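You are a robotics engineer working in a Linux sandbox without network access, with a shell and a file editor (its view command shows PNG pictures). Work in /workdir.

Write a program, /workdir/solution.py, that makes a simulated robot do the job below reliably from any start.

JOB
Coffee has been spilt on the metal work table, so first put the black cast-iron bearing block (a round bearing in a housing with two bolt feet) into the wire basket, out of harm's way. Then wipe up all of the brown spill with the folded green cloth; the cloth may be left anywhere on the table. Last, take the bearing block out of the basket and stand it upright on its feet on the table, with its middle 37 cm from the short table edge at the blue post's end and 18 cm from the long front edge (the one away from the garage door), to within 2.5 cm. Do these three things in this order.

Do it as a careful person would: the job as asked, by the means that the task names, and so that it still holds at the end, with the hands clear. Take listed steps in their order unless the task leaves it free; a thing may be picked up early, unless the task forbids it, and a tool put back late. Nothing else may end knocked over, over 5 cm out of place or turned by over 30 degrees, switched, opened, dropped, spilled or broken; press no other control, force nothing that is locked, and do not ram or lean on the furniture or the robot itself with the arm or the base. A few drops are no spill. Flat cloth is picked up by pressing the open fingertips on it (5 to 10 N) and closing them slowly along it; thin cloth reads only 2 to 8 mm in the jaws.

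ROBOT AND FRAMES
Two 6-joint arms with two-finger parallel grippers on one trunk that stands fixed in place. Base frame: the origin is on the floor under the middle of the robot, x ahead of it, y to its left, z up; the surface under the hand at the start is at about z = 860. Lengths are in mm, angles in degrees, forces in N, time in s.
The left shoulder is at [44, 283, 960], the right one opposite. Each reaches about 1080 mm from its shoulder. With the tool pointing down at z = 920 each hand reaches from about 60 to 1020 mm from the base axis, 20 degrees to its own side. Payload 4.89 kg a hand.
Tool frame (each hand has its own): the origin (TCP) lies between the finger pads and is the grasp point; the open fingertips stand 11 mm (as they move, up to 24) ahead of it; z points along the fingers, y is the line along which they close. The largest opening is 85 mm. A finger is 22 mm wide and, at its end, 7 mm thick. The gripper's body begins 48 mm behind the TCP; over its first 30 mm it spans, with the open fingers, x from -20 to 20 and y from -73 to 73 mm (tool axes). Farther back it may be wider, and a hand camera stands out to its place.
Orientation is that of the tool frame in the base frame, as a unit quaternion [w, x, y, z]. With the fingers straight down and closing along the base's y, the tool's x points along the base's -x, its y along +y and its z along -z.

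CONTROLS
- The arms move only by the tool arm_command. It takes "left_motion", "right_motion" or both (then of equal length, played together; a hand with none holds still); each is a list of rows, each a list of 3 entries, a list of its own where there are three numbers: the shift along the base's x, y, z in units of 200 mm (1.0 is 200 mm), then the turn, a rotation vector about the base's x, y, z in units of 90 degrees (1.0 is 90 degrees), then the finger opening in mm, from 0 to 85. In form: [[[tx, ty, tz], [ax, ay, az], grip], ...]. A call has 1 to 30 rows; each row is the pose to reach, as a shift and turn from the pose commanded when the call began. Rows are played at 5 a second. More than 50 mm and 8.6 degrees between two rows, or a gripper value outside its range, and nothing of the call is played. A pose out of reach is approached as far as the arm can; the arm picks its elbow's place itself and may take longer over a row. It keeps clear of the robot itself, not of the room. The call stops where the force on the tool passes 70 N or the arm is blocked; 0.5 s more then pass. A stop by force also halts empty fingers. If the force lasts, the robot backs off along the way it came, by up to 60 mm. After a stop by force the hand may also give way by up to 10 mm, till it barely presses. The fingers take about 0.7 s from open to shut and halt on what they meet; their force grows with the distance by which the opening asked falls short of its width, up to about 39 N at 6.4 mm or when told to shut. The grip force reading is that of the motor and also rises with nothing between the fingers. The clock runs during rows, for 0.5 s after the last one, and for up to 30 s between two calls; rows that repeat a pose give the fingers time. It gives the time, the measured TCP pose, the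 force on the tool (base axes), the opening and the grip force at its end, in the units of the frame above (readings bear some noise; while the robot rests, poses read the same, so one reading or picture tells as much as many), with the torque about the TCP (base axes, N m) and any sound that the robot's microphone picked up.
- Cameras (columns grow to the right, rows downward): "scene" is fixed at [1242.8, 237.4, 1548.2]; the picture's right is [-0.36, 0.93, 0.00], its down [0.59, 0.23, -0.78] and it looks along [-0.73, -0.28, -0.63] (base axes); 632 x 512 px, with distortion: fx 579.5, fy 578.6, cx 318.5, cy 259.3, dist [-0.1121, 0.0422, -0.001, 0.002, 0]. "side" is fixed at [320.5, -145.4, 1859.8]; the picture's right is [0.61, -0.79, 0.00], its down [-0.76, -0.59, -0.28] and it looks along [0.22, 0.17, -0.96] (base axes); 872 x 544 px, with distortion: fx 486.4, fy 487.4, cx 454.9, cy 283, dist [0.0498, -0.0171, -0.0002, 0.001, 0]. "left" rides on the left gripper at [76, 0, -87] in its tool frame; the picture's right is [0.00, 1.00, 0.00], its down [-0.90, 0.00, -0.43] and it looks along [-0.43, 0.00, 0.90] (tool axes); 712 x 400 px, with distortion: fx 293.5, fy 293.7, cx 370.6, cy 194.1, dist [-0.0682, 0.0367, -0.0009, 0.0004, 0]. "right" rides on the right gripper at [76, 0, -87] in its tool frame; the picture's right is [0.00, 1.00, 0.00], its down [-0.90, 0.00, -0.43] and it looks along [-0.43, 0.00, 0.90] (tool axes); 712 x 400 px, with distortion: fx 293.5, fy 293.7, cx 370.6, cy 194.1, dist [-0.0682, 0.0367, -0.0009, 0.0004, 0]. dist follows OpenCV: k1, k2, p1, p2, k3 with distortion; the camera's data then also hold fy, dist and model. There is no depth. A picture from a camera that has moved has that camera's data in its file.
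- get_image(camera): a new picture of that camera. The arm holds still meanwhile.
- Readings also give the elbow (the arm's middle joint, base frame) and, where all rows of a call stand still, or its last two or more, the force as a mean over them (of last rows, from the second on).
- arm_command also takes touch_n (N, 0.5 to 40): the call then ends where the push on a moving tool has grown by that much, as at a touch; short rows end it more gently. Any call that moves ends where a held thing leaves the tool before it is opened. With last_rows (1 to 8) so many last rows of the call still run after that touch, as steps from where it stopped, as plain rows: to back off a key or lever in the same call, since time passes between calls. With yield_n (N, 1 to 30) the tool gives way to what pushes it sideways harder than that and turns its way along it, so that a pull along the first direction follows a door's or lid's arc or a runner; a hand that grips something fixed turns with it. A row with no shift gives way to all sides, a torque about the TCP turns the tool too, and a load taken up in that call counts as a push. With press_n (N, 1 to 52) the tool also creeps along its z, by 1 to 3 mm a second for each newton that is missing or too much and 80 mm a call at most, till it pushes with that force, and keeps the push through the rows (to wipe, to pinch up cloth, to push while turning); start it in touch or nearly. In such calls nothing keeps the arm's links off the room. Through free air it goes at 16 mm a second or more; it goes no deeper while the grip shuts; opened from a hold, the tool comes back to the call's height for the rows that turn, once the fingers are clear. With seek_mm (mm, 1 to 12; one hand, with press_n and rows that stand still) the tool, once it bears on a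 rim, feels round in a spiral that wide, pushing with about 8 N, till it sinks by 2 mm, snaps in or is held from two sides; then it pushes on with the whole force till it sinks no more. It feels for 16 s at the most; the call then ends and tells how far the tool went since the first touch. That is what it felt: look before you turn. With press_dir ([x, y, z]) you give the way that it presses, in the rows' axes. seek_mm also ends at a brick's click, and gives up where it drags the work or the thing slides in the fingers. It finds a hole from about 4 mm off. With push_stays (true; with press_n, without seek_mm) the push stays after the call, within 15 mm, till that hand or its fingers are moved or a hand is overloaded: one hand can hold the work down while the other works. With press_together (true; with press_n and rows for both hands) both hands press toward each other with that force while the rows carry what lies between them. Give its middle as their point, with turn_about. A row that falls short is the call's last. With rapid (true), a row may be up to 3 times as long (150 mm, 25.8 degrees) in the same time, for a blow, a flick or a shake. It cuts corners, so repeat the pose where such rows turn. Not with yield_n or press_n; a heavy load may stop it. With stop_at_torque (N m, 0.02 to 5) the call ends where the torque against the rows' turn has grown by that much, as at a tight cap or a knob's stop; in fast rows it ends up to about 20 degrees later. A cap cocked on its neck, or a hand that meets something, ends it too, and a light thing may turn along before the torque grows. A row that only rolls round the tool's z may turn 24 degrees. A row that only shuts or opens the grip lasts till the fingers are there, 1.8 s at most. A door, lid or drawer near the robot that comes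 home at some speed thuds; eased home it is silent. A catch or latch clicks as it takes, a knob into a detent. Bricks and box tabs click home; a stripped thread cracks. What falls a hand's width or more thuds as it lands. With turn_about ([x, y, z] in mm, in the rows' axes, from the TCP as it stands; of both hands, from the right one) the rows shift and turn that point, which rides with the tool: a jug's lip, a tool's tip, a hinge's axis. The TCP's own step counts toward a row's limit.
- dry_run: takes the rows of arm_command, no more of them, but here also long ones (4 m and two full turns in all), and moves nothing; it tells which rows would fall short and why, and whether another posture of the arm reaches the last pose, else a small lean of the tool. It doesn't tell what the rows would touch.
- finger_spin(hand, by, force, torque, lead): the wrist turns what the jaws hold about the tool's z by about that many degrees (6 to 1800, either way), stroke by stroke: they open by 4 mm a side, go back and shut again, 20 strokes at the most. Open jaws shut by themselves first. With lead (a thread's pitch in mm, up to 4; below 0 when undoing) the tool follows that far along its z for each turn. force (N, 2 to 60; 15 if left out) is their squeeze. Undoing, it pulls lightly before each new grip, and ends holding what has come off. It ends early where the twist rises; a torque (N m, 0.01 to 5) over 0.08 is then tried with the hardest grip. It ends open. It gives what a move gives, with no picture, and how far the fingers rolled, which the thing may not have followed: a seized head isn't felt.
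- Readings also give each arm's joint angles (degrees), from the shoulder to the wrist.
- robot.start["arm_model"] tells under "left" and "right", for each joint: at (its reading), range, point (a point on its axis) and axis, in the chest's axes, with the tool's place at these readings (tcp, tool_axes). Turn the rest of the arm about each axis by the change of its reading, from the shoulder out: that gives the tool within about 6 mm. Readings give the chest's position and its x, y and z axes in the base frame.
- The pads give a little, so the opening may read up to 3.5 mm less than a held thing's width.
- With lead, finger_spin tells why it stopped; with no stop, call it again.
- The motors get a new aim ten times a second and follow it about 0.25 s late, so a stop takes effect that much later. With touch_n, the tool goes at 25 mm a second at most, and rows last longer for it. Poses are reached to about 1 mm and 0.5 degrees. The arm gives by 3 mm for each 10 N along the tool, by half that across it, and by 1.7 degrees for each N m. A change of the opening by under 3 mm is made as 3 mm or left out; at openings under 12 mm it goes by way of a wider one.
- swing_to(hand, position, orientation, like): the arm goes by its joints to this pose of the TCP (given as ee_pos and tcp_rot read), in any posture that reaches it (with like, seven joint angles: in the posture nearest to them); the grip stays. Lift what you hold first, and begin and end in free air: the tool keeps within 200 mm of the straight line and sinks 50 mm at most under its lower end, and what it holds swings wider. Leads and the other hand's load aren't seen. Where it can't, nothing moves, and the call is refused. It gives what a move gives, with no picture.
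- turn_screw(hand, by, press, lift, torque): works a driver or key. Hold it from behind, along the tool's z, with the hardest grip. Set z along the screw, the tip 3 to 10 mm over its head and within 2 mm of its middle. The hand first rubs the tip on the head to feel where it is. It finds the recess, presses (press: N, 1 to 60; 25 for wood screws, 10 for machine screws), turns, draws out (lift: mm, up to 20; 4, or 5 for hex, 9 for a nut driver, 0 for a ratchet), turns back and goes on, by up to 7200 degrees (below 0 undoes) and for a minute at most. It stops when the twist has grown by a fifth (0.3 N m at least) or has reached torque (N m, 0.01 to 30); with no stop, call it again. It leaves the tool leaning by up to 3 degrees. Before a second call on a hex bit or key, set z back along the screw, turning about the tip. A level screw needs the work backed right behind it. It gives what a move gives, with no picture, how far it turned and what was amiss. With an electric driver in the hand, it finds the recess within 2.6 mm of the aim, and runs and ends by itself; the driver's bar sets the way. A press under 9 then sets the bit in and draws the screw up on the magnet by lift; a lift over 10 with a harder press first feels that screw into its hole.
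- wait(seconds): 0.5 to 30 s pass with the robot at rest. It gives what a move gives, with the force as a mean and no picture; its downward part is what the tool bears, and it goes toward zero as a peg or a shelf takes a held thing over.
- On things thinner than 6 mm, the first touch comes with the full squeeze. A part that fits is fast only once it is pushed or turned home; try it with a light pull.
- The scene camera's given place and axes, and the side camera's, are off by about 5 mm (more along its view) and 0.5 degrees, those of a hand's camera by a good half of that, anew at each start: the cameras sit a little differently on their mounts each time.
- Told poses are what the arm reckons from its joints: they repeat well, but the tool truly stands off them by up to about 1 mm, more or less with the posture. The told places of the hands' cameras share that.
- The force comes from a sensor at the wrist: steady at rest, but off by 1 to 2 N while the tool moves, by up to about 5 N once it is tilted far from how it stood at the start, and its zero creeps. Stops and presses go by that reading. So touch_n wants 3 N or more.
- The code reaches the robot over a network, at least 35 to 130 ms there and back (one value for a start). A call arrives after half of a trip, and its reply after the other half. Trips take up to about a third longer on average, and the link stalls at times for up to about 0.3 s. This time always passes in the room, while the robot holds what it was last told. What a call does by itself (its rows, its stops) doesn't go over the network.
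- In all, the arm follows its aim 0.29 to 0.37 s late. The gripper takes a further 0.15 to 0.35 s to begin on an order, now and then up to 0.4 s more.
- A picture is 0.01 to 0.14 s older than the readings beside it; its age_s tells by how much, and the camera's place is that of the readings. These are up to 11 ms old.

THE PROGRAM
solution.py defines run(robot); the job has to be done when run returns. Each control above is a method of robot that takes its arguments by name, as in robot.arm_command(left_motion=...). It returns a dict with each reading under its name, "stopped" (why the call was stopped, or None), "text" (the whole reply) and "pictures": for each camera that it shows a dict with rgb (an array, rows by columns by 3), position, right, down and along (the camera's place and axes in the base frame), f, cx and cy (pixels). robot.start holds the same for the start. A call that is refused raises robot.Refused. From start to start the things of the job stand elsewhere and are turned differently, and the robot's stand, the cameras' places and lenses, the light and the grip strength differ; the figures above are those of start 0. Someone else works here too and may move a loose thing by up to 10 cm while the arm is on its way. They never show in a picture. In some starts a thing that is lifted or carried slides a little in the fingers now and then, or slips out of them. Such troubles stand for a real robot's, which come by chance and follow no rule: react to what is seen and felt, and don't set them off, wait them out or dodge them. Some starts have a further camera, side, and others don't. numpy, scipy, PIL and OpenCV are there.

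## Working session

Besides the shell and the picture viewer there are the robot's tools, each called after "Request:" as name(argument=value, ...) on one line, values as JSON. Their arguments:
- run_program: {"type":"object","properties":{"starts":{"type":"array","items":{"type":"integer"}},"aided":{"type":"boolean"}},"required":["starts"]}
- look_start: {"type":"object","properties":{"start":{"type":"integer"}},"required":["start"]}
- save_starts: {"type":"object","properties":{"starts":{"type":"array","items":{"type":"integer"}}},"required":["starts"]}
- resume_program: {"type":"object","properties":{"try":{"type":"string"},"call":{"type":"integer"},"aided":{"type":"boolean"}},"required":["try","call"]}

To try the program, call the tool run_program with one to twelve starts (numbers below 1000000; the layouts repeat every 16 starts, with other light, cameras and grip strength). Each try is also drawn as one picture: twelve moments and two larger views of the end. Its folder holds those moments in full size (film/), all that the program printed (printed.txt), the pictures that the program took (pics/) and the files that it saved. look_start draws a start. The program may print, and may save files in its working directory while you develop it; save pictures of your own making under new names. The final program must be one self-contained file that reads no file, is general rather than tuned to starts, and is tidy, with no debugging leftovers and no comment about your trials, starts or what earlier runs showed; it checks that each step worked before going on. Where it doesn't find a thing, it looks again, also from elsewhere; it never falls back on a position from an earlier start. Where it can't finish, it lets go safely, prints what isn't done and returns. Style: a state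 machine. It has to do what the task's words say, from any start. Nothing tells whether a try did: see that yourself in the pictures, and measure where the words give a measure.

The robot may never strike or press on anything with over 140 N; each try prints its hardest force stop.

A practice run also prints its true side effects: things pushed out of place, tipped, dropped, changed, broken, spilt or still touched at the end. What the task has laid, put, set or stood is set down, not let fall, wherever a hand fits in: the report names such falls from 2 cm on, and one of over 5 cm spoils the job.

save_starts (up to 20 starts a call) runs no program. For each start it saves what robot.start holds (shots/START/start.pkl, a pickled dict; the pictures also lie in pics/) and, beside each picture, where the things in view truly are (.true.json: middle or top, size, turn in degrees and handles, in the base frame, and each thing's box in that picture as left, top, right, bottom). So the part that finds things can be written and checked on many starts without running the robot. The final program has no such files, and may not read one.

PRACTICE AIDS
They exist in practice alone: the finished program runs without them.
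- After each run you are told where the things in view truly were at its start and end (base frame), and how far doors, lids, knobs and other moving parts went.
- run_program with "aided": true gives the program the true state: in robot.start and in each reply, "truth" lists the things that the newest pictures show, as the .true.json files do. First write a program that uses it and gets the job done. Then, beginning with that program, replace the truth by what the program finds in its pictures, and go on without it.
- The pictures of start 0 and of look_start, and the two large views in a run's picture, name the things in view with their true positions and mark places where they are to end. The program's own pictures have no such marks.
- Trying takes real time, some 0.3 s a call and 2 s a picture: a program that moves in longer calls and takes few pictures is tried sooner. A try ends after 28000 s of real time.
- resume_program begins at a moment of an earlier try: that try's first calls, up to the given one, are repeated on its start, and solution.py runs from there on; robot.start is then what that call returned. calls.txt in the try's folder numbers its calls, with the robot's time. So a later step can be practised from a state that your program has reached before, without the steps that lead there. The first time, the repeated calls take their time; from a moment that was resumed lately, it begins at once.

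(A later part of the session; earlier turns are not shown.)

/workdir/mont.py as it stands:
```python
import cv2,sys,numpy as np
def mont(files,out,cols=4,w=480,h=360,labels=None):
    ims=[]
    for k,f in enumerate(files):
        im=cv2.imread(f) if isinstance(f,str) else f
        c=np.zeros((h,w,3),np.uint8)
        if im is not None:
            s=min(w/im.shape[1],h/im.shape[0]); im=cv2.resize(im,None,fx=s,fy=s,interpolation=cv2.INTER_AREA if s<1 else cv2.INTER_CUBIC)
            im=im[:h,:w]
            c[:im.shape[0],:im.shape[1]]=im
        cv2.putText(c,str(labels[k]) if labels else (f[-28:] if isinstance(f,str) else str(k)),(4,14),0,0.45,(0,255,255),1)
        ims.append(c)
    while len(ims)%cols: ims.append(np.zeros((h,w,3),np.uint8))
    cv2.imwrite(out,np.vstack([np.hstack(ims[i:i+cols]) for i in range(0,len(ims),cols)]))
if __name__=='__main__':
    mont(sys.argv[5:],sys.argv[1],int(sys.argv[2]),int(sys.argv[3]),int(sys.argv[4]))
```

```bash
cd /workdir && cat src/a_base.py src/b_view.py
```

```text
"""Stow the bearing block in the basket, wipe up the coffee, then stand the block on its spot.

The job runs as a state machine (class Job). Things are found by fitting models of their shapes
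to the camera pictures, and the block's way is planned around the basket's walls and bail.
Lengths are in mm, angles in degrees, poses are 4 x 4 matrices in the base frame.
"""
import copy

import cv2
import numpy as np
from scipy import ndimage
from scipy.sparse import coo_matrix
from scipy.sparse.csgraph import dijkstra
from scipy.spatial.transform import Rotation

HANDS = ("right", "left")
UP = np.array([0.0, 0.0, 1.0])
TABLE_Z = 860.0


# ---------------------------------------------------------------- poses

def turn(vector):
    """Rotation matrix (or matrices) of a rotation vector in degrees."""
    return Rotation.from_rotvec(np.array(vector, float), degrees=True).as_matrix()


def turn_between(a, b):
    """Rotation vector, in the base's axes, that takes pose a's orientation to pose b's."""
    change = b[..., :3, :3] @ np.swapaxes(a[..., :3, :3], -1, -2)
    return Rotation.from_matrix(change).as_rotvec(degrees=True)


def pose(position=(0, 0, 0), rotation=np.eye(3)):
    position, rotation = np.asarray(position, float), np.asarray(rotation, float)
    out = np.zeros(np.broadcast_shapes(position.shape[:-1], rotation.shape[:-2]) + (4, 4))
    out[..., :3, :3], out[..., :3, 3], out[..., 3, 3] = rotation, position, 1.0
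    return out


def apply(frame, points):
    return np.asarray(points, float) @ np.swapaxes(frame[..., :3, :3], -1, -2) + frame[..., None, :3, 3]


def to_local(frame, points):
    return (np.asarray(points, float) - frame[:3, 3]) @ frame[:3, :3]


def shifted(frame, offset):
    return pose(frame[..., :3, 3] + offset, frame[..., :3, :3])


def backed(tool, distance):
    """The tool drawn back along its fingers."""
    return shifted(tool, -distance * tool[..., :3, 2])


def distance(a, b):
    return float(np.linalg.norm(a[:3, 3] - b[:3, 3]))


def angle(a, b):
    return float(np.linalg.norm(turn_between(a, b)))


def heading(vector):
    return float(np.degrees(np.arctan2(vector[1], vector[0])))


def between(a, b, step, turn_step):
    """Poses on the straight way from a (left out) to b."""
    count = int(max(1, np.ceil(distance(a, b) / step), np.ceil(angle(a, b) / turn_step)))
    share = np.arange(1, count + 1)[:, None] / count
    return pose(a[:3, 3] + share * (b[:3, 3] - a[:3, 3]), turn(share * turn_between(a, b)) @ a[:3, :3])


def along_way(poses, step=8.0, turn_step=4.0):
    """Closely spaced poses through the given ones."""
    legs = [between(a, b, step, turn_step) for a, b in zip(poses[:-1], poses[1:])]
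    return np.concatenate([np.array(poses[:1])] + legs)


def tool_turn(yaw, lean):
    """Fingers down, then leant so that they point toward the heading yaw, the camera trailing."""
    return turn(yaw * UP) @ turn([0, -lean, 0]) @ np.diag([-1.0, 1.0, -1.0])


# ---------------------------------------------------------------- the robot's body

def tip_reach(opening):
    """How far the fingertips stand ahead of the TCP."""
    return float(np.sqrt(57.5 ** 2 - (opening / 2 - 5.5) ** 2) - 33.0)


def finger_balls(opening):
    """The two finger pads as balls (x, y, z, radius) in the tool frame."""
    tip = tip_reach(opening)
    return np.array([(x, side * (opening / 2 + 4), tip - back, 5.0)
                     for side in (-1, 1) for x in (-6, 6) for back in (5, 15, 26)])


def palm_balls(opening):
    """The rest of the hand as balls; the camera's own comes last."""
    tip, half, balls = tip_reach(opening), opening / 2, []
    for side in (-1, 1):
        knuckle, crank = np.array([half + 22, tip - 50]), np.array([55 + 0.08 * opening, -64 - 0.2 * opening])
        balls += [(0, side * (half + 11), tip - 36, 11), (0, side * 22, -70, 20), (0, side * 30, -92, 20)]
        balls += [(0, side * y, z, 13) for y, z in np.linspace(knuckle, crank, 3)]
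        balls += [(x, side * y, z, 10) for x in (-9, 9)
                  for y, z in np.linspace([half + 7, tip - 47], [half / 2 + 10, -54], 2)]
        balls += [(-41, side * 6, z, 15) for z in (-96, -110)]
    balls += [(0, 0, z, 39) for z in (-128, -155, -185, -215)] + [(0, 0, -255, 48), (0, 0, -69, 21), (0, 0, -95, 24)]
    return np.array(balls + [(52, 0, -116, 9), (66, 0, -111, 9), (86, 0, -100, 19)], float)


class Arm:
    """Closed-form kinematics of one arm with its elbow up, from the robot's own arm model."""

    def __init__(self, start, hand):
        model = start["arm_model"][hand]
        points, across = np.array(model["point"]), np.array(model["axis"][1])
        tcp, fingers = np.array(model["tcp"]), np.array(model["tool_axes"][2])

        def in_plane(a, b):
            return np.linalg.norm(np.cross(b - a, across))

        self.base = points[0] + start["chest position"]
        self.upper, self.fore = in_plane(points[1], points[3]), in_plane(points[3], points[4])
        self.offset = float((points[0] - points[5]) @ across)
        self.tool = float((tcp - points[5]) @ fingers)
        self.link = float(np.linalg.norm(tcp - self.tool * fingers - points[5]))
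        self.roll_limit = min(abs(limit) for limit in model["range"][6])

    def solve(self, tools):
        """For tool poses: the reach to spare (below 0 if a joint is at its end), the wrist's roll, arm balls."""
        fingers = tools[..., :3, 2]
        wrist = tools[..., :3, 3] - self.tool * fingers
        ray = wrist - self.base
        radius = np.maximum(np.hypot(ray[..., 0], ray[..., 1]), 200.0)
        swing = np.arctan2(ray[..., 1], ray[..., 0]) + np.arcsin(self.offset / radius)
        ahead = np.stack([np.cos(swing), np.sin(swing), 0 * swing], -1)
        across = np.cross(UP, ahead)
        link = np.cross(across, fingers)
        bend = np.linalg.norm(link, axis=-1)
        link = link / np.maximum(bend, 1e-6)[..., None]
        joint = wrist + self.link * link
        out, high = np.sum((joint - self.base) * ahead, -1), joint[..., 2] - self.base[2]
        span = np.hypot(out, high)
        roll = np.degrees(np.arctan2(np.sum(tools[..., :3, 1] * link, -1), np.sum(tools[..., :3, 0] * link, -1)))
        spare = np.minimum.reduce([self.upper + self.fore - span, span - 230, out - 120,
                                   4 * (self.roll_limit - 8 - np.abs(roll)), 200 * (bend - 0.4)])
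        cosine = (span ** 2 + self.upper ** 2 - self.fore ** 2) / (2 * span * self.upper)
        lift = (np.arctan2(high, out) + np.arccos(np.clip(cosine, -1, 1)))[..., None]
        elbow = self.base + self.upper * (np.cos(lift) * ahead + np.sin(lift) * UP)
        end = joint + self.offset * across
        centres = [joint, (joint + end) / 2] + [end + share * (elbow - end) for share in np.linspace(0, 1, 6)]
        return spare, roll, np.stack(centres, -2)


ARM_RADIUS = 50.0
CAMERA_AT = np.array([76.0, 0.0, -87.0])
CAMERA_TILT = 25.5


def camera_pose(place, yaw, pitch):
    """The tool pose that puts its camera at a place, looking pitch degrees ahead of straight down."""
    rotation = tool_turn(yaw, pitch - CAMERA_TILT)
    return pose(np.asarray(place, float) - rotation @ CAMERA_AT, rotation)


def aimed_pose(target, far, yaw, pitch):
    """The tool pose whose camera looks at a target from that far."""
    sight = turn(yaw * UP) @ turn([0, -pitch, 0]) @ -UP
    return camera_pose(target - far * sight, yaw, pitch)


# ---------------------------------------------------------------- pictures

def sample(image, pixels, outside=0.0):
    """The image's values at (column, row) places."""
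    flat = pixels.reshape(-1, 2).astype(np.float32)
    padded = np.resize(flat, (len(flat) // 1024 + 1, 1024, 2))
    values = cv2.remap(image, padded, None, cv2.INTER_LINEAR, borderValue=(outside,) * 3)
    return values.reshape((-1,) + image.shape[2:])[:len(flat)].reshape(pixels.shape[:-1] + image.shape[2:])


class View:
    """One picture with its camera, and a mask of the pixels that nothing known hides."""

    def __init__(self, picture, correction=(0, 0, 0)):
        self.place = np.array(picture["position"], float) + correction
        self.axes = np.array([picture["right"], picture["down"], picture["along"]], float)
        self.focal = np.array([picture["f"], picture.get("fy", picture["f"])])
        self.centre = np.array([picture["cx"], picture["cy"]])
        self.dist = np.array(picture.get("dist", np.zeros(5)), float)
        rgb = cv2.GaussianBlur(picture["rgb"].astype(np.float32), (0, 0), 0.6)
        self.colour = np.log(rgb + 12.0)
        self.tone = np.log(rgb.mean(2) + 12.0)
        self.usual = float(np.percentile(self.tone, 68))
        # Low where the picture is green, and low where it is full of fine lines.
        self.pale = self.colour @ np.float32([0.5, -1, 0.5])
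        detail = np.abs(self.tone - cv2.GaussianBlur(self.tone, (0, 0), 1.6))
        self.calm = -np.log(cv2.GaussianBlur(detail, (0, 0), 1.2) + 0.012)
        self.clear = np.pad(np.ones_like(self.tone[2:-2, 2:-2]), 2)

    def behind(self, balls):
        """The same view with all that these balls (x, y, z, radius) hide masked out."""
        rows, columns = self.tone.shape
        coarse = np.stack(np.meshgrid(np.arange(1.5, columns, 4), np.arange(1.5, rows, 4)), -1)
        offsets = balls[:, :3] - self.place
        depth = self.rays(coarse) @ offsets.T
        hidden = (depth > 0) & (np.sum(offsets ** 2, 1) - depth ** 2 < balls[:, 3] ** 2)
        view = copy.copy(self)
        view.clear = self.clear * cv2.resize((~hidden.any(-1)).astype(np.float32), (columns, rows))
        return view

    def project(self, points):
        local = (np.asarray(points, float) - self.place) @ self.axes.T
        flat = np.clip(local[..., :2] / np.maximum(local[..., 2:], 1e-3), -3, 3)
        x, y = flat[..., 0], flat[..., 1]
        k1, k2, p1, p2, k3 = self.dist
        square = np.minimum(x * x + y * y, 2.2)
        gain = 1 + square * (k1 + square * (k2 + square * k3))
        bent = np.stack([x * gain + 2 * p1 * x * y + p2 * (square + 2 * x * x),
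                         y * gain + 2 * p2 * x * y + p1 * (square + 2 * y * y)], -1)
        return bent * self.focal + self.centre

    def rays(self, pixels):
        flat = (np.asarray(pixels, float).reshape(-1, 1, 2) - self.centre) / self.focal
        straight = cv2.undistortPoints(flat, np.eye(3), self.dist)[:, 0]
        rays = np.column_stack([straight, np.ones(len(straight))]) @ self.axes
        return (rays / np.linalg.norm(rays, axis=1, keepdims=True)).reshape(np.shape(pixels)[:-1] + (3,))

    def sees(self, points):
        return sample(self.clear, self.project(points)) > 0.9

    def scale(self, point):
        """Pixels to the mm at a point."""
        return float(self.focal[0] / max((point - self.place) @ self.axes[2], 30.0))

    def from_above(self, image, grid):
        """The image's values at the grid's points, and which of these are in sight."""
        pixels = self.project(grid)
        return sample(image, pixels), sample(self.clear, pixels) > 0.9


def level_grid(frame, xs, ys, z):
    """Points on a level plane, indexed [x, y], in the axes of a frame that lies on the table."""
    x, y = np.meshgrid(xs, ys, indexing="ij")
    return apply(frame, np.stack([x, y, np.full(x.shape, z - frame[2, 3])], -1))


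def blobs(mask, least):
    """The masks of connected patches of at least so many cells, the largest first."""
    labels, _ = ndimage.label(mask)
    sizes = np.bincount(labels.ravel())
    return [labels == k for k in np.argsort(-sizes) if k and sizes[k] >= least]


# ---------------------------------------------------------------- fitting shapes to pictures

def box(xs, ys, zs):
    return np.array([(x, y, z) for x in xs for y in ys for z in zs], float)


def lattice(reach, step, zs=(0,)):
    """Shifts on a square grid, the shortest first."""
    steps = np.arange(-reach, reach + 0.1, step)
    shifts = box(steps, steps, zs)
    return shifts[np.argsort(np.linalg.norm(shifts, axis=1), kind="stable")]


def drum(radius, ys):
    """Corners of a cylinder about the y axis."""
    around = np.radians(np.arange(0, 360, 15))
    return np.array([(radius * np.cos(a), y, radius * np.sin(a)) for a in around for y in ys])


def outline(view, frame, parts, spacing):
    """Points on the outline of a body made of convex parts, and the outline's normals in the picture."""
    points, pixels, normals, hulls = [], [], [], []
    for part in parts:
        flat = view.project(apply(frame, part))
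        order = cv2.convexHull(flat.astype(np.float32), returnPoints=False)[:, 0]
        ends, flat_ends = part[np.r_[order, order[0]]], flat[np.r_[order, order[0]]]
        sides = np.diff(flat_ends, axis=0)
        lengths = np.linalg.norm(sides, axis=1) + 1e-6
        outward = sides[:, ::-1] * [1, -1] / lengths[:, None]
        run = np.r_[0, np.cumsum(lengths)]
        marks = np.arange(0, min(run[-1], 3000), spacing * view.scale(frame[:3, 3]))
        side = np.searchsorted(run, marks, "right") - 1
        share = ((marks - run[side]) / lengths[side])[:, None]
        points.append(ends[side] + share * (ends[side + 1] - ends[side]))
        pixels.append(flat_ends[side] + share * sides[side])
        normals.append(outward[side])
        hulls.append((outward, np.sum(outward * flat_ends[:-1], 1)))
    points, pixels, normals = np.vstack(points), np.vstack(pixels), np.vstack(normals)
    free = np.all([((pixels + normals) @ outward.T - levels).max(1) > 0 for outward, levels in hulls], 0)
    return points[free], normals[free]


def contrast(view, image, frames, marks, width, cap):
    """For each frame: how much lower the image is inside the outline than outside, from -1 to 1."""
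    points, normals = marks
    pixels = view.project(apply(frames, points))
    step = normals * max(1.5, width * view.scale(frames[0, :3, 3]))
    seen = sample(view.clear, pixels + step) > 0.9
    rise = np.clip((sample(image, pixels + step) - sample(image, pixels - step)) / cap, -1, 1)
    return np.sum(rise * seen, 1) / np.maximum(seen.sum(1), 0.6 * len(points) + 1)


def refine(frame, judge, spread, rounds=10):
    """Improves a pose by drawing ever closer variants of it. spread: base axes' shifts, then turns."""
    chance, spread = np.random.default_rng(0), np.array(spread, float)
    for _ in range(rounds):
        steps = chance.standard_normal((120, 6)) * spread
        steps = np.vstack([np.zeros(6), steps, -steps])
        scores = judge(varied(frame, steps), 0.6 * spread[:3].max())
        best = steps[np.argsort(-scores)[:16]]
        frame = varied(frame, best.mean(0))
        spread = 0.45 * spread + 0.55 * best.std(0)
    return frame, float(judge(frame[None], 2.0)[0])


def varied(frame, steps):
    return pose(frame[:3, 3] + steps[..., :3], turn(steps[..., 3:]) @ frame[:3, :3])


def mount_error(picture, tool, opening):
    """How far a hand's camera sits off its told place, in the tool's axes, from where it sees the finger pads."""
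    view = View(picture)
    end = tip_reach(opening) - 3
    pads = [box([-11, 11], [side * opening / 2], [end - 36, end]) for side in (-1, 1)]

    def judge(frames, width):
        marks = outline(view, tool @ frames[0], pads, 2.0)
        return contrast(view, view.tone, tool @ frames, marks, np.clip(width / 2, 0.8, 1.5), 0.5)

    frames = pose(lattice(9, 1.5, np.arange(-12, 13, 2)))
    frame, score = refine(frames[judge(frames, 3.0).argmax()], judge, (1, 1, 1.5, 0, 0, 0), 5)
    return -frame[:3, 3] if score > 0.55 else None
```

```bash
cd /workdir && cat src/c_find.py src/z_dev.py; cat tv.py summ.py
```

```text
# ---------------------------------------------------------------- the table

def line_evidence(view, frame, offsets, stations):
    """For lines across a frame's x axis, on the table's level: how far each stands out along its length."""
    colour, seen = view.from_above(view.colour, level_grid(frame, offsets, stations, TABLE_Z))
    stretches = (len(offsets), -1, 20)
    strength = np.linalg.norm(np.gradient(colour.reshape(*stretches, 3).mean(2), axis=0), axis=-1)
    beside = ndimage.convolve1d(strength, np.r_[1, 1, np.zeros(7), 1, 1] / 4, axis=0)
    seen = ndimage.minimum_filter1d(seen.reshape(stretches).all(2), 11, axis=0, mode="constant")
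    standing = np.clip((strength - beside) / (strength + beside + 0.01), -0.7, 0.7) * seen
    mean = standing.sum(1) / np.maximum(seen.sum(1), 1)
    return np.maximum(0.7 * ndimage.maximum_filter1d(mean, 5) + 0.3 * mean, 0.02), seen.sum(1) >= 5


def find_edge(views, frames, offsets, stations):
    """The line on which the views agree best, as a frame on it, or None."""
    scores = np.zeros((len(frames), len(offsets)))
    for k, frame in enumerate(frames):
        evidence, seen = np.moveaxis([line_evidence(view, frame, offsets, stations) for view in views], 1, 0)
        count = seen.sum(0)
        scores[k] = (count >= 2) * np.prod(np.where(seen, evidence, 1), 0) ** (1 / np.maximum(count, 1))
    k, i = np.unravel_index(scores.argmax(), scores.shape)
    return frames[k] @ pose([offsets[i], 0, 0]) if scores[k, i] > 0.3 else None


def find_table(views):
    """The table's frame: at its front left corner, x into the table, y out past the short edge."""
    frames = [pose(TABLE_Z * UP, turn(yaw * UP)) for yaw in np.arange(-6, 6.1, 0.5)]
    front = find_edge(views, frames, np.arange(240, 700, 2.0), np.arange(-520, 280, 2.0))
    if front is None:
        return None
    quarter = pose(rotation=turn(90 * UP))
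    end = find_edge(views, [front @ quarter], np.arange(100, 700, 2.0), np.arange(-400, 0, 2.0))
    return None if end is None else end @ quarter.T


# ---------------------------------------------------------------- the bearing block
# Its frame: at the middle of the bore, x along the feet, y toward the jutting inner ring, z up.

BORE_HEIGHT = 32.0
BLOCK_PARTS = [np.vstack([box([side * 38, side * 59], [-16, 16], [-32, -19]),
                          box([side * 29], [-10.5, 10.5], [-32, -19]),
                          box([side * 61.5], [-12.5, 12.5], [-32, -19])]) for side in (-1, 1)]
BLOCK_PARTS += [np.vstack([drum(29, [-10.5, 9.5]), box([-35, 35], [-10.5, 9.5], [-32, -20])]), drum(11, [0, 19.5])]
BLOCK_CORNERS = np.vstack(BLOCK_PARTS)
BLOCK_INSIDE = np.vstack([box([-52, -38, -24, -8, 8, 24, 38, 52], [0], [-24]), box([-20, 20], [0], [-8, 8]),
                          box([-10, 0, 10], [0], [20])])
ATTITUDES = [(0, 0), (97, 0), (-81, 0), (45, 0), (-45, 0), (0, 30), (0, -30), (90, 30), (-90, 30)]


def resting(place, rotation, level):
    """The block, turned like that, with its lowest point on a level."""
    return pose([place[0], place[1], level - (BLOCK_CORNERS @ rotation[2]).min()], rotation)


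def block_likeness(views, frames, width):
    """Scores poses by the block's dark outline and by its darkness."""
    total = 0.0
    for view in views:
        marks = outline(view, frames[0], BLOCK_PARTS, 4.0)
        pixels = view.project(apply(frames, BLOCK_INSIDE))
        dark, seen = np.clip((view.usual - sample(view.tone, pixels) - 0.3) / 0.6, -1, 1), sample(view.clear, pixels)
        total += 0.75 * contrast(view, view.tone, frames, marks, max(width, 2.0), 1.0)
        total += 0.25 * np.sum(dark * seen, 1) / np.maximum(seen.sum(1), len(BLOCK_INSIDE) / 2)
    return total / len(views)


def settle_block(views, frame, level):
    """Refines a pose of the block as it rests on a level, trying the ring on both of its sides."""
    def judge(frames, width):
        gap = apply(frames, BLOCK_CORNERS)[..., 2].min(1) - level
        tilt = np.degrees(np.arccos(np.clip(frames[:, 2, 2], -1, 1)))
        return block_likeness(views, frames, width) - 0.01 * np.abs(gap) - 0.004 * np.minimum(tilt, 8)

    fits = [refine(resting(frame[:3, 3], frame[:3, :3] @ turn(flip * UP), level), judge, (4, 4, 2, 5, 5, 5))
            for flip in (0, 180)]
    return max(fits, key=lambda fit: fit[1])


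def search_block(views, spot, level):
    """The best pose of the block about a spot, whether it stands, lies or leans, and its score."""
    shifts, rough = lattice(24, 6), []
    for roll, pitch in ATTITUDES:
        for yaw in range(0, 360, 15):
            rotation = turn(yaw * UP) @ turn([0, pitch, 0]) @ turn([roll, 0, 0])
            frames = shifted(resting(spot, rotation, level), shifts)
            scores = block_likeness(views, frames, 5.0)
            rough.append((frames[scores.argmax()], scores.max(), (roll, pitch)))
    rough.sort(key=lambda guess: -guess[1])
    chosen = rough[:3] + [next(guess for guess in rough if guess[2] == attitude) for attitude in ATTITUDES[:3]]
    return max((settle_block(views, guess[0], level) for guess in chosen), key=lambda fit: fit[1])


def held_block(view, tool, block):
    """The block between the fingers, where it can only slide and turn in the pads' plane."""
    def judge(frames, width):
        return block_likeness([view], tool @ frames, width)

    start = np.linalg.inv(tool) @ block
    fits = [refine(shifted(start, [0, 0, out]), judge, (spread, 0, spread, 0, 1.5 * spread, 0))
            for out, spread in ((0, 1.5), (6, 6))]
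    frame, score = max(fits, key=lambda fit: fit[1])
    return tool @ frame, score


def dark_spots(views, grid, most):
    """Places of the grid (4 mm wide) that are dark over some width in the views that see them."""
    tones, seen = np.moveaxis([view.from_above(view.usual - view.tone, grid) for view in views], 1, 0)
    dark = ndimage.gaussian_filter(np.sum(np.clip(tones, 0, 1) * seen, 0) / np.maximum(seen.sum(0), 1), 3.5)
    peaks = (dark == ndimage.maximum_filter(dark, 9)) & (dark > 0.4)
    return grid[peaks][np.argsort(-dark[peaks])[:most]]


# ---------------------------------------------------------------- the basket
# Its frame: on the table under its middle, x along the bail.

BASKET_HALF = np.array([124.0, 84.0])
BASKET_FLOOR, BASKET_RIM, BAIL_HEIGHT, BAIL_HALF = 14.0, 71.0, 192.0, 127.0
BASKET_BODY = box([-127, 127], [-87, 87], [BASKET_FLOOR - 2, BASKET_RIM + 1])
BASKET_GRIP = drum(8, [-50, 50])[:, [1, 0, 2]] + BAIL_HEIGHT * UP


def basket_judge(views):
    """Scores poses by the bail's black grip and by the outline of the wire mesh; it stands about upright."""
    def judge(frames, width):
        total = 0.0
        for view in views:
            grip = outline(view, frames[0], [BASKET_GRIP], 4.0)
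            body = outline(view, frames[0], [BASKET_BODY], 7.0)
            total += 0.4 * contrast(view, view.tone, frames, grip, np.clip(width, 2.0, 6.0), 0.8)
            total += 0.6 * contrast(view, view.calm, frames, body, max(width, 4.0), 0.8)
        tilt = np.degrees(np.arccos(np.clip(frames[:, 2, 2], -1, 1)))
        return total / len(views) - 0.006 * tilt - 0.003 * np.abs(frames[:, 2, 3] - TABLE_Z)
    return judge


def settle_basket(views, frame, spread=1.0):
    judge = basket_judge(views)
    upright = pose([*frame[:2, 3], TABLE_Z], turn(heading(frame[:3, 0]) * UP))
    rough, _ = refine(upright, judge, spread * np.array([6, 6, 0, 0, 0, 3]), 6)
    return refine(rough, judge, (3, 3, 2, 1.2, 1.2, 1), 10)


def find_basket(views, table):
    """The basket's pose and score, starting from dark bars at the height of its bail."""
    grid = level_grid(table, np.arange(-60, 420, 3.0), np.arange(-1150, 0, 3.0), TABLE_Z + BAIL_HEIGHT)
    tones, seen = np.moveaxis([view.from_above(view.usual - view.tone, grid) for view in views], 1, 0)
    dark = (np.sum(np.clip(tones, 0, 0.8) * seen, 0) / np.maximum(seen.sum(0), 1)).astype(np.float32)
    offsets = level_grid(np.eye(4), np.arange(-66, 67, 3.0), np.arange(-66, 67, 3.0), 0)
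    yaws, responses = np.arange(0, 180, 7.5), []
    for yaw in yaws:
        along, across, _ = np.moveaxis(np.abs(offsets @ turn(yaw * UP)), -1, 0)
        bar, around = (along < 48) & (across < 7), (along < 64) & (across < 20) & ((along > 54) | (across > 11))
        responses.append(cv2.filter2D(dark, -1, bar / bar.sum() - around / around.sum()))
    best = np.max(responses, 0)
    peaks = np.argwhere(best == ndimage.maximum_filter(best, 15))
    fits = []
    for i, j in peaks[np.argsort(-best[tuple(peaks.T)])[:8]]:
        frame = pose(grid[i, j], table[:3, :3] @ turn(yaws[np.argmax(responses, 0)[i, j]] * UP))
        fits.append(settle_basket([view for view in views if view.sees(grid[i, j])] or views, frame))
    return max(fits, key=lambda fit: fit[1])


# ---------------------------------------------------------------- the cloth and the spill

CLOTH_HALF, CLOTH_HEIGHT = np.array([82.0, 82.0]), 20.0
CLOTH_BODY = box([-81, 81], [-81, 81], [4, 17])


def find_cloth(view, table):
    """The pose of the largest green patch, taken as a square pad, or None."""
    grid = level_grid(table, np.arange(-100, 520, 3.0), np.arange(-1000, 100, 3.0), TABLE_Z + 15)
    pale, seen = view.from_above(view.pale, grid)
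    patches = blobs(seen & (pale < np.median(view.pale) - 0.25), 700)
    if not patches:
        return None
    centre, _, yaw = cv2.minAreaRect(grid[patches[0]][:, :2].astype(np.float32))

    def judge(frames, width):
        return contrast(view, view.pale, frames, outline(view, frames[0], [CLOTH_BODY], 8.0), max(width, 5.0), 0.4)

    frame, score = refine(pose([*centre, TABLE_Z], turn(yaw * UP)), judge, (15, 15, 0, 0, 0, 6))
    return frame if score > 0.4 else None


def find_spill(view, table):
    """The brown points on the free front of the table."""
    grid = level_grid(table, np.arange(8, 330, 2.0), np.arange(-800, -8, 2.0), TABLE_Z)
    colour, seen = view.from_above(view.colour, grid)
    if not seen.any():
        return np.zeros((0, 3))
    tint = colour - np.median(colour[seen], 0)
    brown = seen & (tint[..., 0] - tint[..., 2] > 0.25) & (tint[..., 0] - tint[..., 1] > 0.08)
    return grid[np.any([np.zeros_like(brown)] + blobs(brown, 4), 0)]


# ================= development shim
import pickle, time, traceback, os
_look, _play, _run = Body.look, Body.play, Job.run
_N = [0]; JOB = [None]
def _fmt(T): return '%s yaw %.0f tilt %.0f roll %.0f' % (np.round(T[:3, 3]).astype(int), heading(T[:3, 0]), np.degrees(np.arccos(np.clip(T[2, 2], -1, 1))), np.degrees(np.arcsin(np.clip(T[2,1],-1,1))))
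class _Tap:
    def __init__(s, r): s.r = r; s.start = r.start; s.Refused = r.Refused; s.last = None
    def arm_command(s, **k): return s.r.arm_command(**k)
    def get_image(s, **k):
        s.last = s.r.get_image(**k); return s.last
def look(self, camera):
    v = _look(self, camera); r = self.robot.last; p = dict(r['pictures'][camera]); j = JOB[0]
    p['position'] = v.place; p['rgb'] = cv2.imencode('.png', p['rgb'])[1]
    tr = {t['name'][:5]: t for t in r.get('truth', []) if 'centre' in t}
    pickle.dump(dict(pic=p, balls=self.balls(camera), cam=camera, tool=self.tool(camera) if camera in HANDS else None, truth=tr, block=j.block, hold=j.hold,
                     room=None if j.room is None else dict(j.room.__dict__), state=j.state), open('L%03d.pkl' % _N[0], 'wb'))
    print('   look %d %s' % (_N[0], camera), *['%s %s y%s t%s' % (k, [round(a) for a in tr[k]['centre']], tr[k].get('yaw'), tr[k].get('tilt')) for k in ('black', 'wire ', 'folde') if k in tr])
    _N[0] += 1
    return v
def play(self, hand, poses, **o):
    s = _play(self, hand, poses, **o); T = self.tool(hand)
    print('   t%.1f %s n%d %s yaw %.0f err %.1f w %.1f f %s %s %s %s' % (self.reading['clock'], hand[0], len(poses), np.round(T[:3, 3]).astype(int), heading(-T[:3, 0] + T[:3, 2]), distance(T, poses[-1]), self.width(hand), self.reading[hand + '_contact_force'], o or '', (s or '')[:40], self.reading.get('sound') or ''))
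    return s
Body.look, Body.play = look, play
def _wrap(name):
    f = globals()[name]
    def g(*a, **k):
        r = f(*a, **k)
        if JOB[0].state != 'survey' and not _DEPTH[0] or name == 'find_basket':
            print('      %s' % name, _fmt(r[0]), '%.2f' % r[1])
        return r
    def h(*a, **k):
        _DEPTH[0] += 1
        try: r = f(*a, **k)
        finally: _DEPTH[0] -= 1
        if not _DEPTH[0] and r[0] is not None: print('      %s' % name, _fmt(r[0]), '%.2f' % r[1])
        return r
    globals()[name] = h
_DEPTH = [0]
for _n in ('search_block', 'settle_block', 'held_block', 'find_basket', 'settle_basket'): _wrap(_n)
def _state(name):
    f = getattr(Job, name)
    def g(self):
        self.state = name; print('== %s (task %d)' % (name, self.task))
        r = f(self)
        if name == 'replan' or (name == 'choose' and r == self.pick and not self.righting): print('      way', self.grasp.hand, *['(%d,%d,%d|%d)' % (*w[:3, 3], heading((w @ self.grasp.tool)[:3, 2])) for w in self.way])
        if name in ('survey', 'inspect') and self.room is not None: print('      table', self.room.table[:2, 3].round(), 'spot', self.room.spot[:2].round(), 'cloth', _fmt(self.room.cloth), 'spill', len(self.room.spill), self.room.spill.mean(0).round() if len(self.room.spill) else '')
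        return r
    g.__name__ = name
    setattr(Job, name, g)
for _n in [n for n in ('survey locate choose pick carry put_down let_go wipe inspect recover finish give_up stand_up replan').split() if hasattr(Job, n)]: _state(_n)
def run(robot):
    JOB[0] = j = Job(_Tap(robot)); j.state = ''
    if 'HOOK' in globals(): HOOK(j)
    try: j.run()
    except Exception: print(traceback.format_exc())
import pickle,numpy as np,cv2,glob,time
from mont import mont
for f in sorted(glob.glob('src/[a-f]_*.py')): exec(open(f).read())
def tool_of(st,h):
    q=st[h+'_tcp_rot']; return pose(st[h+'_ee_pos'],Rotation.from_quat(list(q[1:])+list(q[:1])).as_matrix())
def balls_of(st,start,cam):
    out=[]
    for h in HANDS:
        T=tool_of(st,h); w=min(85,max(0,st[h+'_gripper_width']))
        b=np.vstack([finger_balls(w),palm_balls(w)])
        if h==cam: b=b[b[:,0]<45]
        out.append(np.column_stack([apply(T,b[:,:3]),b[:,3]+(5 if h==cam else 15)]))
        c=Arm(start,h).solve(T)[2]
        out.append(np.column_stack([c,np.full(len(c),65.)]))
    return np.vstack(out)
S=(18,19,20,22,23,27,31,41)
def data(s):
    d=pickle.load(open(f'runs/009_start{s}/data.pkl','rb'))
    E={h:np.median([mount_error(v['pic'],tool_of(v['state'],h),85) for v in list(d['shots'].values())[:4] if v['cam']==h],0) for h in HANDS}
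    V={t:View(v['pic'],tool_of(v['state'],v['cam'])[:3,:3]@E[v['cam']] if v['cam'] in E else (0,0,0)).behind(balls_of(v['state'],d['start'],v['cam'])) for t,v in d['shots'].items()}
    for t in V: V[t].rgb=d['shots'][t]['pic']['rgb']
    tr={}
    for v in d['shots'].values():
        for t in v['truth']: tr[t['name']]=t
    return V,tr,d

def L(run,n):
    d=pickle.load(open(glob.glob(f'runs/{run}*')[0]+'/L%03d.pkl'%n,'rb')); p=d['pic']; p['rgb']=cv2.imdecode(p['rgb'],1)
    v=View(p).behind(d['balls']); v.rgb=p['rgb']; v.d=d; v.pic=p
    if d['room']: v.room=Room.__new__(Room); v.room.__dict__.update(d['room'])
    return v
def draw(v,frames=(),parts=None,gam=0.7,k=1):
    im=cv2.resize((255*(v.rgb[...,::-1]/255.)**gam).astype(np.uint8),None,fx=k,fy=k,interpolation=cv2.INTER_CUBIC)
    for F,c in zip(frames,((0,0,255),(0,255,0),(255,0,0))):
        if F is None: continue
        for q in v.project(apply(F,outline(v,F,parts or BLOCK_PARTS,3)[0])): cv2.circle(im,(int((q[0]+.5)*k),int((q[1]+.5)*k)),1,c,-1)
    return im
import sys,glob,re
for d in sorted(glob.glob(f'/workdir/runs/{sys.argv[1]}_*'),key=lambda d:int(d.split('start')[1])):
    t=open(d+'/log.txt').read()
    st=re.findall(r'^== (\w+) \(task (\d)',t,re.M); o=[];k=None
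    for n,a in st:
        if a!=k: o.append('|'); k=a
        o.append({'survey':'S','locate':'L','choose':'c','pick':'p','carry':'>','put_down':'d','let_go':'g','wipe':'W','inspect':'i','finish':'F','replan':'R','stand_up':'U','recover':'!','give_up':'X'}[n])
    sc=lambda n:[float(x) for x in re.findall(n+r' .* (-?\d\.\d\d)$',t,re.M)]
    m=lambda n:'%.2f'%min(sc(n)) if sc(n) else '-'
    ex=[l for l in t.split('\n') if re.match(r'(\w+: |Trace|\w+Error|HOOK)',l)]
    print(d.split('/')[-1],''.join(o),'min settle',m('settle_block'),'held',m('held_block'),'bask',m('settle_basket'),*ex[:6])
```

```bash
cd /workdir && ls runs/011_start0 | head -30; cut -c1-210 runs/011_start0/log.txt | head -130
```

```text
L000.pkl
L001.pkl
L002.pkl
L003.pkl
L004.pkl
L005.pkl
L006.pkl
L007.pkl
L008.pkl
L009.pkl
L010.pkl
L011.pkl
L012.pkl
L013.pkl
L014.pkl
L015.pkl
L016.pkl
L017.pkl
L018.pkl
L019.pkl
L020.pkl
L021.pkl
L022.pkl
L023.pkl
L024.pkl
L025.pkl
L026.pkl
L027.pkl
L028.pkl
L029.pkl
== survey (task 0)
   t1.2 r n2 [ 542 -270 1203] yaw -0 err 0.1 w 85.0 f [0.1, 0.0, -0.4]   
   t3.0 l n5 [ 510  233 1200] yaw 0 err 0.1 w 85.0 f [-0.2, 0.1, -0.3]   
   t6.7 l n14 [ 489  370 1292] yaw -80 err 0.3 w 85.0 f [-0.3, -0.1, 0.6]   
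   t8.7 r n6 [ 587 -380 1300] yaw 0 err 0.6 w 85.0 f [-0.5, -0.1, -0.6]   
   look 0 right black [873, 13, 893] y-90.0 t0 wire  [549, -279, 960] y-167.0 t0 folde [631, 254, 870] y94.0 t0
   t11.4 r n8 [ 593 -169 1277] yaw -1 err 1.3 w 85.0 f [-0.7, 0.0, -0.1]   
   look 1 right black [873, 13, 893] y-90.0 t0 wire  [549, -279, 960] y-167.0 t0 folde [631, 254, 870] y94.0 t0
   t15.2 r n13 [ 507 -540 1289] yaw 75 err 0.4 w 85.0 f [0.4, -0.5, -0.9]   
   t19.0 l n15 [ 656   90 1179] yaw 0 err 0.9 w 85.0 f [-0.7, -0.3, 0.3]   
   look 2 left black [873, 13, 893] y-90.0 t0 folde [631, 254, 870] y94.0 t0
   t21.5 l n7 [ 606  260 1224] yaw -0 err 0.1 w 85.0 f [-0.2, -0.8, 0.6]   
   look 3 left black [873, 13, 893] y-90.0 t0 folde [631, 254, 870] y94.0 t0
      find_basket [ 550 -280  859] yaw 103 tilt 0 roll 0 0.90
      search_block [875  12 893] yaw -91 tilt 1 roll -1 0.72
      search_block [600  43 874] yaw -90 tilt 96 roll 84 0.33
      search_block [ 847 -612  885] yaw -170 tilt 72 roll 72 0.46
      search_block [853 168 908] yaw 59 tilt 86 roll -57 0.40
      search_block [855 152 919] yaw -86 tilt 30 roll 3 0.39
      search_block [837 227 892] yaw 105 tilt 0 roll -0 0.34
      search_block [951 -66 893] yaw -176 tilt 2 roll -2 0.44
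      search_block [ 747 -304  886] yaw 90 tilt 71 roll 71 0.49
      table [442. 364.] spot [622.  -6.] cloth [630 251 860] yaw 5 tilt 0 roll 0 spill 1510 [605.  49. 860.]
== locate (task 0)
   t39.1 l n11 [ 808   37 1027] yaw -20 err 0.8 w 85.0 f [-0.3, 0.3, 0.4]   
   look 4 left black [873, 13, 893] y-90.0 t0 folde [631, 254, 870] y94.0 t0
      search_block [875  13 892] yaw -90 tilt 1 roll -1 0.81
      search_block [861 145 903] yaw 24 tilt 88 roll 61 0.50
      search_block [ 793 -129  881] yaw 179 tilt 82 roll -82 0.30
      search_block [881 -38 882] yaw 1 tilt 120 roll -60 0.53
   t45.5 l n11 [ 862   84 1026] yaw -80 err 0.7 w 85.0 f [-1.0, -0.2, 0.2]   
   look 5 left black [873, 13, 893] y-90.0 t0 folde [631, 254, 870] y94.0 t0
      search_block [873  12 894] yaw 91 tilt 2 roll -1 0.76
== choose (task 0)
      way left (878,8,907|-92) (780,2,907|-122) (717,-77,907|-122) (703,-162,907|-122) (683,-216,988|-122) (558,-245,988|-152) (550,-280,921|-137)
== pick (task 0)
   t51.5 l n6 [ 866   98 1002] yaw -89 err 0.4 w 85.0 f [-0.5, 0.3, 1.0]   
   t54.2 l n6 [ 866   98 1002] yaw -89 err 0.1 w 48.5 f [-0.8, 0.1, 1.2]   
   look 6 left black [873, 13, 893] y-90.0 t0 folde [631, 254, 870] y94.0 t0
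      settle_block [874  12 893] yaw 92 tilt 1 roll 1 0.70
   t56.6 l n7 [870  52 942] yaw -88 err 0.7 w 48.5 f [-0.7, 0.3, 0.8]   
   look 7 left black [873, 13, 893] y-90.0 t0 folde [631, 254, 870] y94.0 t0
      settle_block [874  11 892] yaw 93 tilt 2 roll -2 0.72
   t60.1 l n12 [868  16 897] yaw -87 err 0.9 w 48.5 f [-0.7, 0.3, 1.0] {'touch_n': 6}  
   t62.8 l n6 [868  16 898] yaw -87 err 0.3 w 31.2 f [0.0, 0.3, 1.2]   
== carry (task 0)
   t64.2 l n3 [874  13 913] yaw -92 err 0.6 w 31.2 f [-0.8, 0.1, -6.0]   
   look 8 left black [878, 10, 909] y-92.0 t0 folde [631, 254, 870] y94.0 t0
      held_block [879   7 910] yaw 88 tilt 9 roll -0 0.68
== replan (task 0)
      way left (878,8,907|-92) (746,11,907|-92)
== carry (task 0)
   t66.9 l n4 [873  15 910] yaw -92 err 0.6 w 31.2 f [-0.7, -0.1, -5.4]   
   look 9 left black [877, 12, 906] y-92.0 t6 folde [631, 254, 870] y94.0 t0
      held_block [878  12 907] yaw 88 tilt 6 roll -0 0.70
   look 10 right black [877, 12, 906] y-92.0 t6 folde [631, 254, 870] y94.0 t0
      settle_basket [ 550 -283  860] yaw 103 tilt 1 roll 0 0.78
   t69.9 l n8 [741  17 911] yaw -92 err 0.4 w 31.2 f [-0.1, -0.1, -5.7]   
   look 11 left black [745, 14, 906] y-92.0 t6 wire  [549, -279, 960] y-167.0 t0 folde [631, 254, 870] y94.0 t0
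      held_block [746  12 905] yaw 88 tilt 6 roll 0 0.73
== put_down (task 0)
   t72.7 l n10 [742  16 898] yaw -92 err 6.6 w 31.2 f [-0.9, 0.5, -3.8] {'touch_n': 4} stopped in row 9 (left hand): the force  
== let_go (task 0)
   t75.1 l n6 [742  16 898] yaw -92 err 0.0 w 48.1 f [-1.2, 0.0, 0.8]   
   t77.7 l n9 [ 744   83 1010] yaw -92 err 0.7 w 48.1 f [-0.6, -0.4, 0.4]   
   look 12 left black [745, 14, 893] y-92.0 t0 folde [631, 254, 870] y94.0 t0
      settle_block [745  12 893] yaw 88 tilt 1 roll -1 0.80
== choose (task 0)
      way left (746,11,907|-92) (699,-213,907|-92) (667,-220,988|-92) (558,-245,988|-152) (550,-280,921|-137)
== pick (task 0)
   t81.8 l n4 [741 102 998] yaw -92 err 0.6 w 48.1 f [-1.1, -0.5, 0.8]   
   look 13 left black [745, 14, 893] y-92.0 t0 folde [631, 254, 870] y94.0 t0
      settle_block [745  12 893] yaw 90 tilt 2 roll -2 0.78
   t84.2 l n7 [739  53 942] yaw -90 err 0.7 w 48.1 f [-0.4, 0.4, 1.2]   
   look 14 left black [745, 14, 893] y-92.0 t0 wire  [549, -279, 960] y-167.0 t0 folde [631, 254, 870] y94.0 t0
      settle_block [745  12 893] yaw 89 tilt 2 roll -2 0.82
   t87.7 l n12 [740  17 899] yaw -91 err 0.3 w 48.1 f [-0.6, -0.1, 1.0] {'touch_n': 6}  
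   t90.2 l n6 [740  17 899] yaw -91 err 0.2 w 31.2 f [-0.7, -0.1, 1.4]   
== carry (task 0)
   t91.6 l n3 [742  16 913] yaw -92 err 0.4 w 31.2 f [-0.7, -0.1, -6.0]   
   look 15 left black [746, 13, 907] y-92.0 t1 wire  [549, -279, 960] y-167.0 t0 folde [631, 254, 870] y94.0 t0
      held_block [746  11 907] yaw 88 tilt 1 roll 0 0.80
   look 16 right black [746, 13, 907] y-92.0 t1 wire  [549, -279, 960] y-167.0 t0 folde [631, 254, 870] y94.0 t0
      settle_basket [ 550 -283  860] yaw 103 tilt 1 roll 0 0.76
   t94.0 l n13 [719 -93 913] yaw -92 err 117.7 w 0.0 f [-0.2, 0.4, 0.5]  stopped in row 7 (left hand): the held t 
== let_go (task 0)
   t96.8 l n6 [718 -93 913] yaw -92 err 0.5 w 48.5 f [-0.6, 0.2, 0.7]   
   t99.5 l n9 [ 721  -10 1012] yaw -92 err 0.3 w 48.5 f [-0.9, -0.6, 0.3]   
   look 17 left black [733, -14, 893] y-94.0 t0 wire  [549, -279, 960] y-167.0 t0 folde [631, 254, 870] y94.0 t0
      settle_block [724 -87 893] yaw -93 tilt 1 roll 1 0.35
== locate (task 0)
   t102.6 l n8 [ 724  -26 1055] yaw -80 err 0.6 w 48.5 f [-0.3, 0.3, -0.5]   
   look 18 left black [733, -14, 893] y-94.0 t0 wire  [549, -279, 960] y-167.0 t0 folde [631, 254, 870] y94.0 t0
      search_block [ 821 -191  892] yaw -136 tilt 0 roll -0 0.30
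      search_block [624  47 917] yaw 84 tilt 27 roll -4 0.52
      search_block [ 783 -100  891] yaw 178 tilt 64 roll -64 0.60
      search_block [733 -14 897] yaw 85 tilt 5 roll 0 0.68
   t110.4 l n21 [ 698  -77 1032] yaw 60 err 0.8 w 48.5 f [0.5, 0.5, 0.0]   
   look 19 left black [733, -14, 893] y-94.0 t0 wire  [549, -279, 960] y-167.0 t0 folde [631, 254, 870] y94.0 t0
      search_block [733 -14 895] yaw 85 tilt 3 roll -0 0.71
== choose (task 0)
choose: found no way to move the block
== recover (task 0)
== survey (task 0)
   t124.5 l n21 [ 488  370 1292] yaw -80 err 1.2 w 48.5 f [-0.6, -0.3, 0.5]   
   t128.0 r n13 [ 537 -440 1310] yaw -0 err 0.5 w 85.0 f [-0.7, -0.1, -0.1]   
   look 20 right black [733, -14, 893] y-94.0 t0 wire  [549, -279, 960] y-167.0 t0 folde [631, 254, 870] y94.0 t0
   t130.7 r n8 [ 543 -229 1287] yaw 0 err 1.2 w 85.0 f [-0.6, -0.4, -0.4]   
   look 21 right black [733, -14, 893] y-94.0 t0 wire  [549, -279, 960] y-167.0 t0 folde [631, 254, 870] y94.0 t0
   t134.5 r n13 [ 507 -541 1290] yaw 75 err 1.2 w 85.0 f [0.7, -0.2, -1.5]   
   t138.4 l n15 [ 607   31 1189] yaw 0 err 1.0 w 48.5 f [-0.4, 0.0, 0.7]   
   t141.1 l n6 [ 607   31 1189] yaw 0 err 0.2 w 85.0 f [-0.6, 0.2, 0.5]   
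   look 22 left black [733, -14, 893] y-94.0 t0 wire  [549, -279, 960] y-167.0 t0 folde [631, 254, 870] y94.0 t0
   t143.5 l n7 [ 556  200 1235] yaw -1 err 1.2 w 85.0 f [-0.4, -1.0, 0.1]   
   look 23 left black [733, -14, 893] y-94.0 t0 folde [631, 254, 870] y94.0 t0
      find_basket [ 550 -281  857] yaw 103 tilt 0 roll 0 0.86
      search_block [596  39 875] yaw -89 tilt 93 roll 87 0.32
      search_block [850 165 904] yaw -64 tilt 94 roll 57 0.45
      search_block [839 227 893] yaw -70 tilt 1 roll 1 0.33
      search_block [732 -16 893] yaw 85 tilt 1 roll -1 0.73
      search_block [905 260 921] yaw 166 tilt 34 roll -4 0.48
      search_block [834 151 882] yaw 50 tilt 106 roll -74 0.39
      search_block [959 -64 918] yaw 179 tilt 29 roll 7 0.54
      search_block [ 804 -657  907] yaw -1 tilt 88 roll 56 0.39
      table [442. 364.] spot [622.  -6.] cloth [629 250 860] yaw 5 tilt 0 roll 0 spill 1553 [603.  49. 860.]
== locate (task 0)
   t159.1 l n11 [ 698  -17 1041] yaw 0 err 1.1 w 85.0 f [-0.2, 0.4, 0.3]   
   look 24 left black [733, -14, 893] y-94.0 t0 wire  [549, -279, 960] y-167.0 t0 folde [631, 254, 870] y94.0 t0
      search_block [735 -14 892] yaw 86 tilt 0 roll -0 0.77
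      search_block [609  48 895] yaw 132 tilt 52 roll 52 0.51
```

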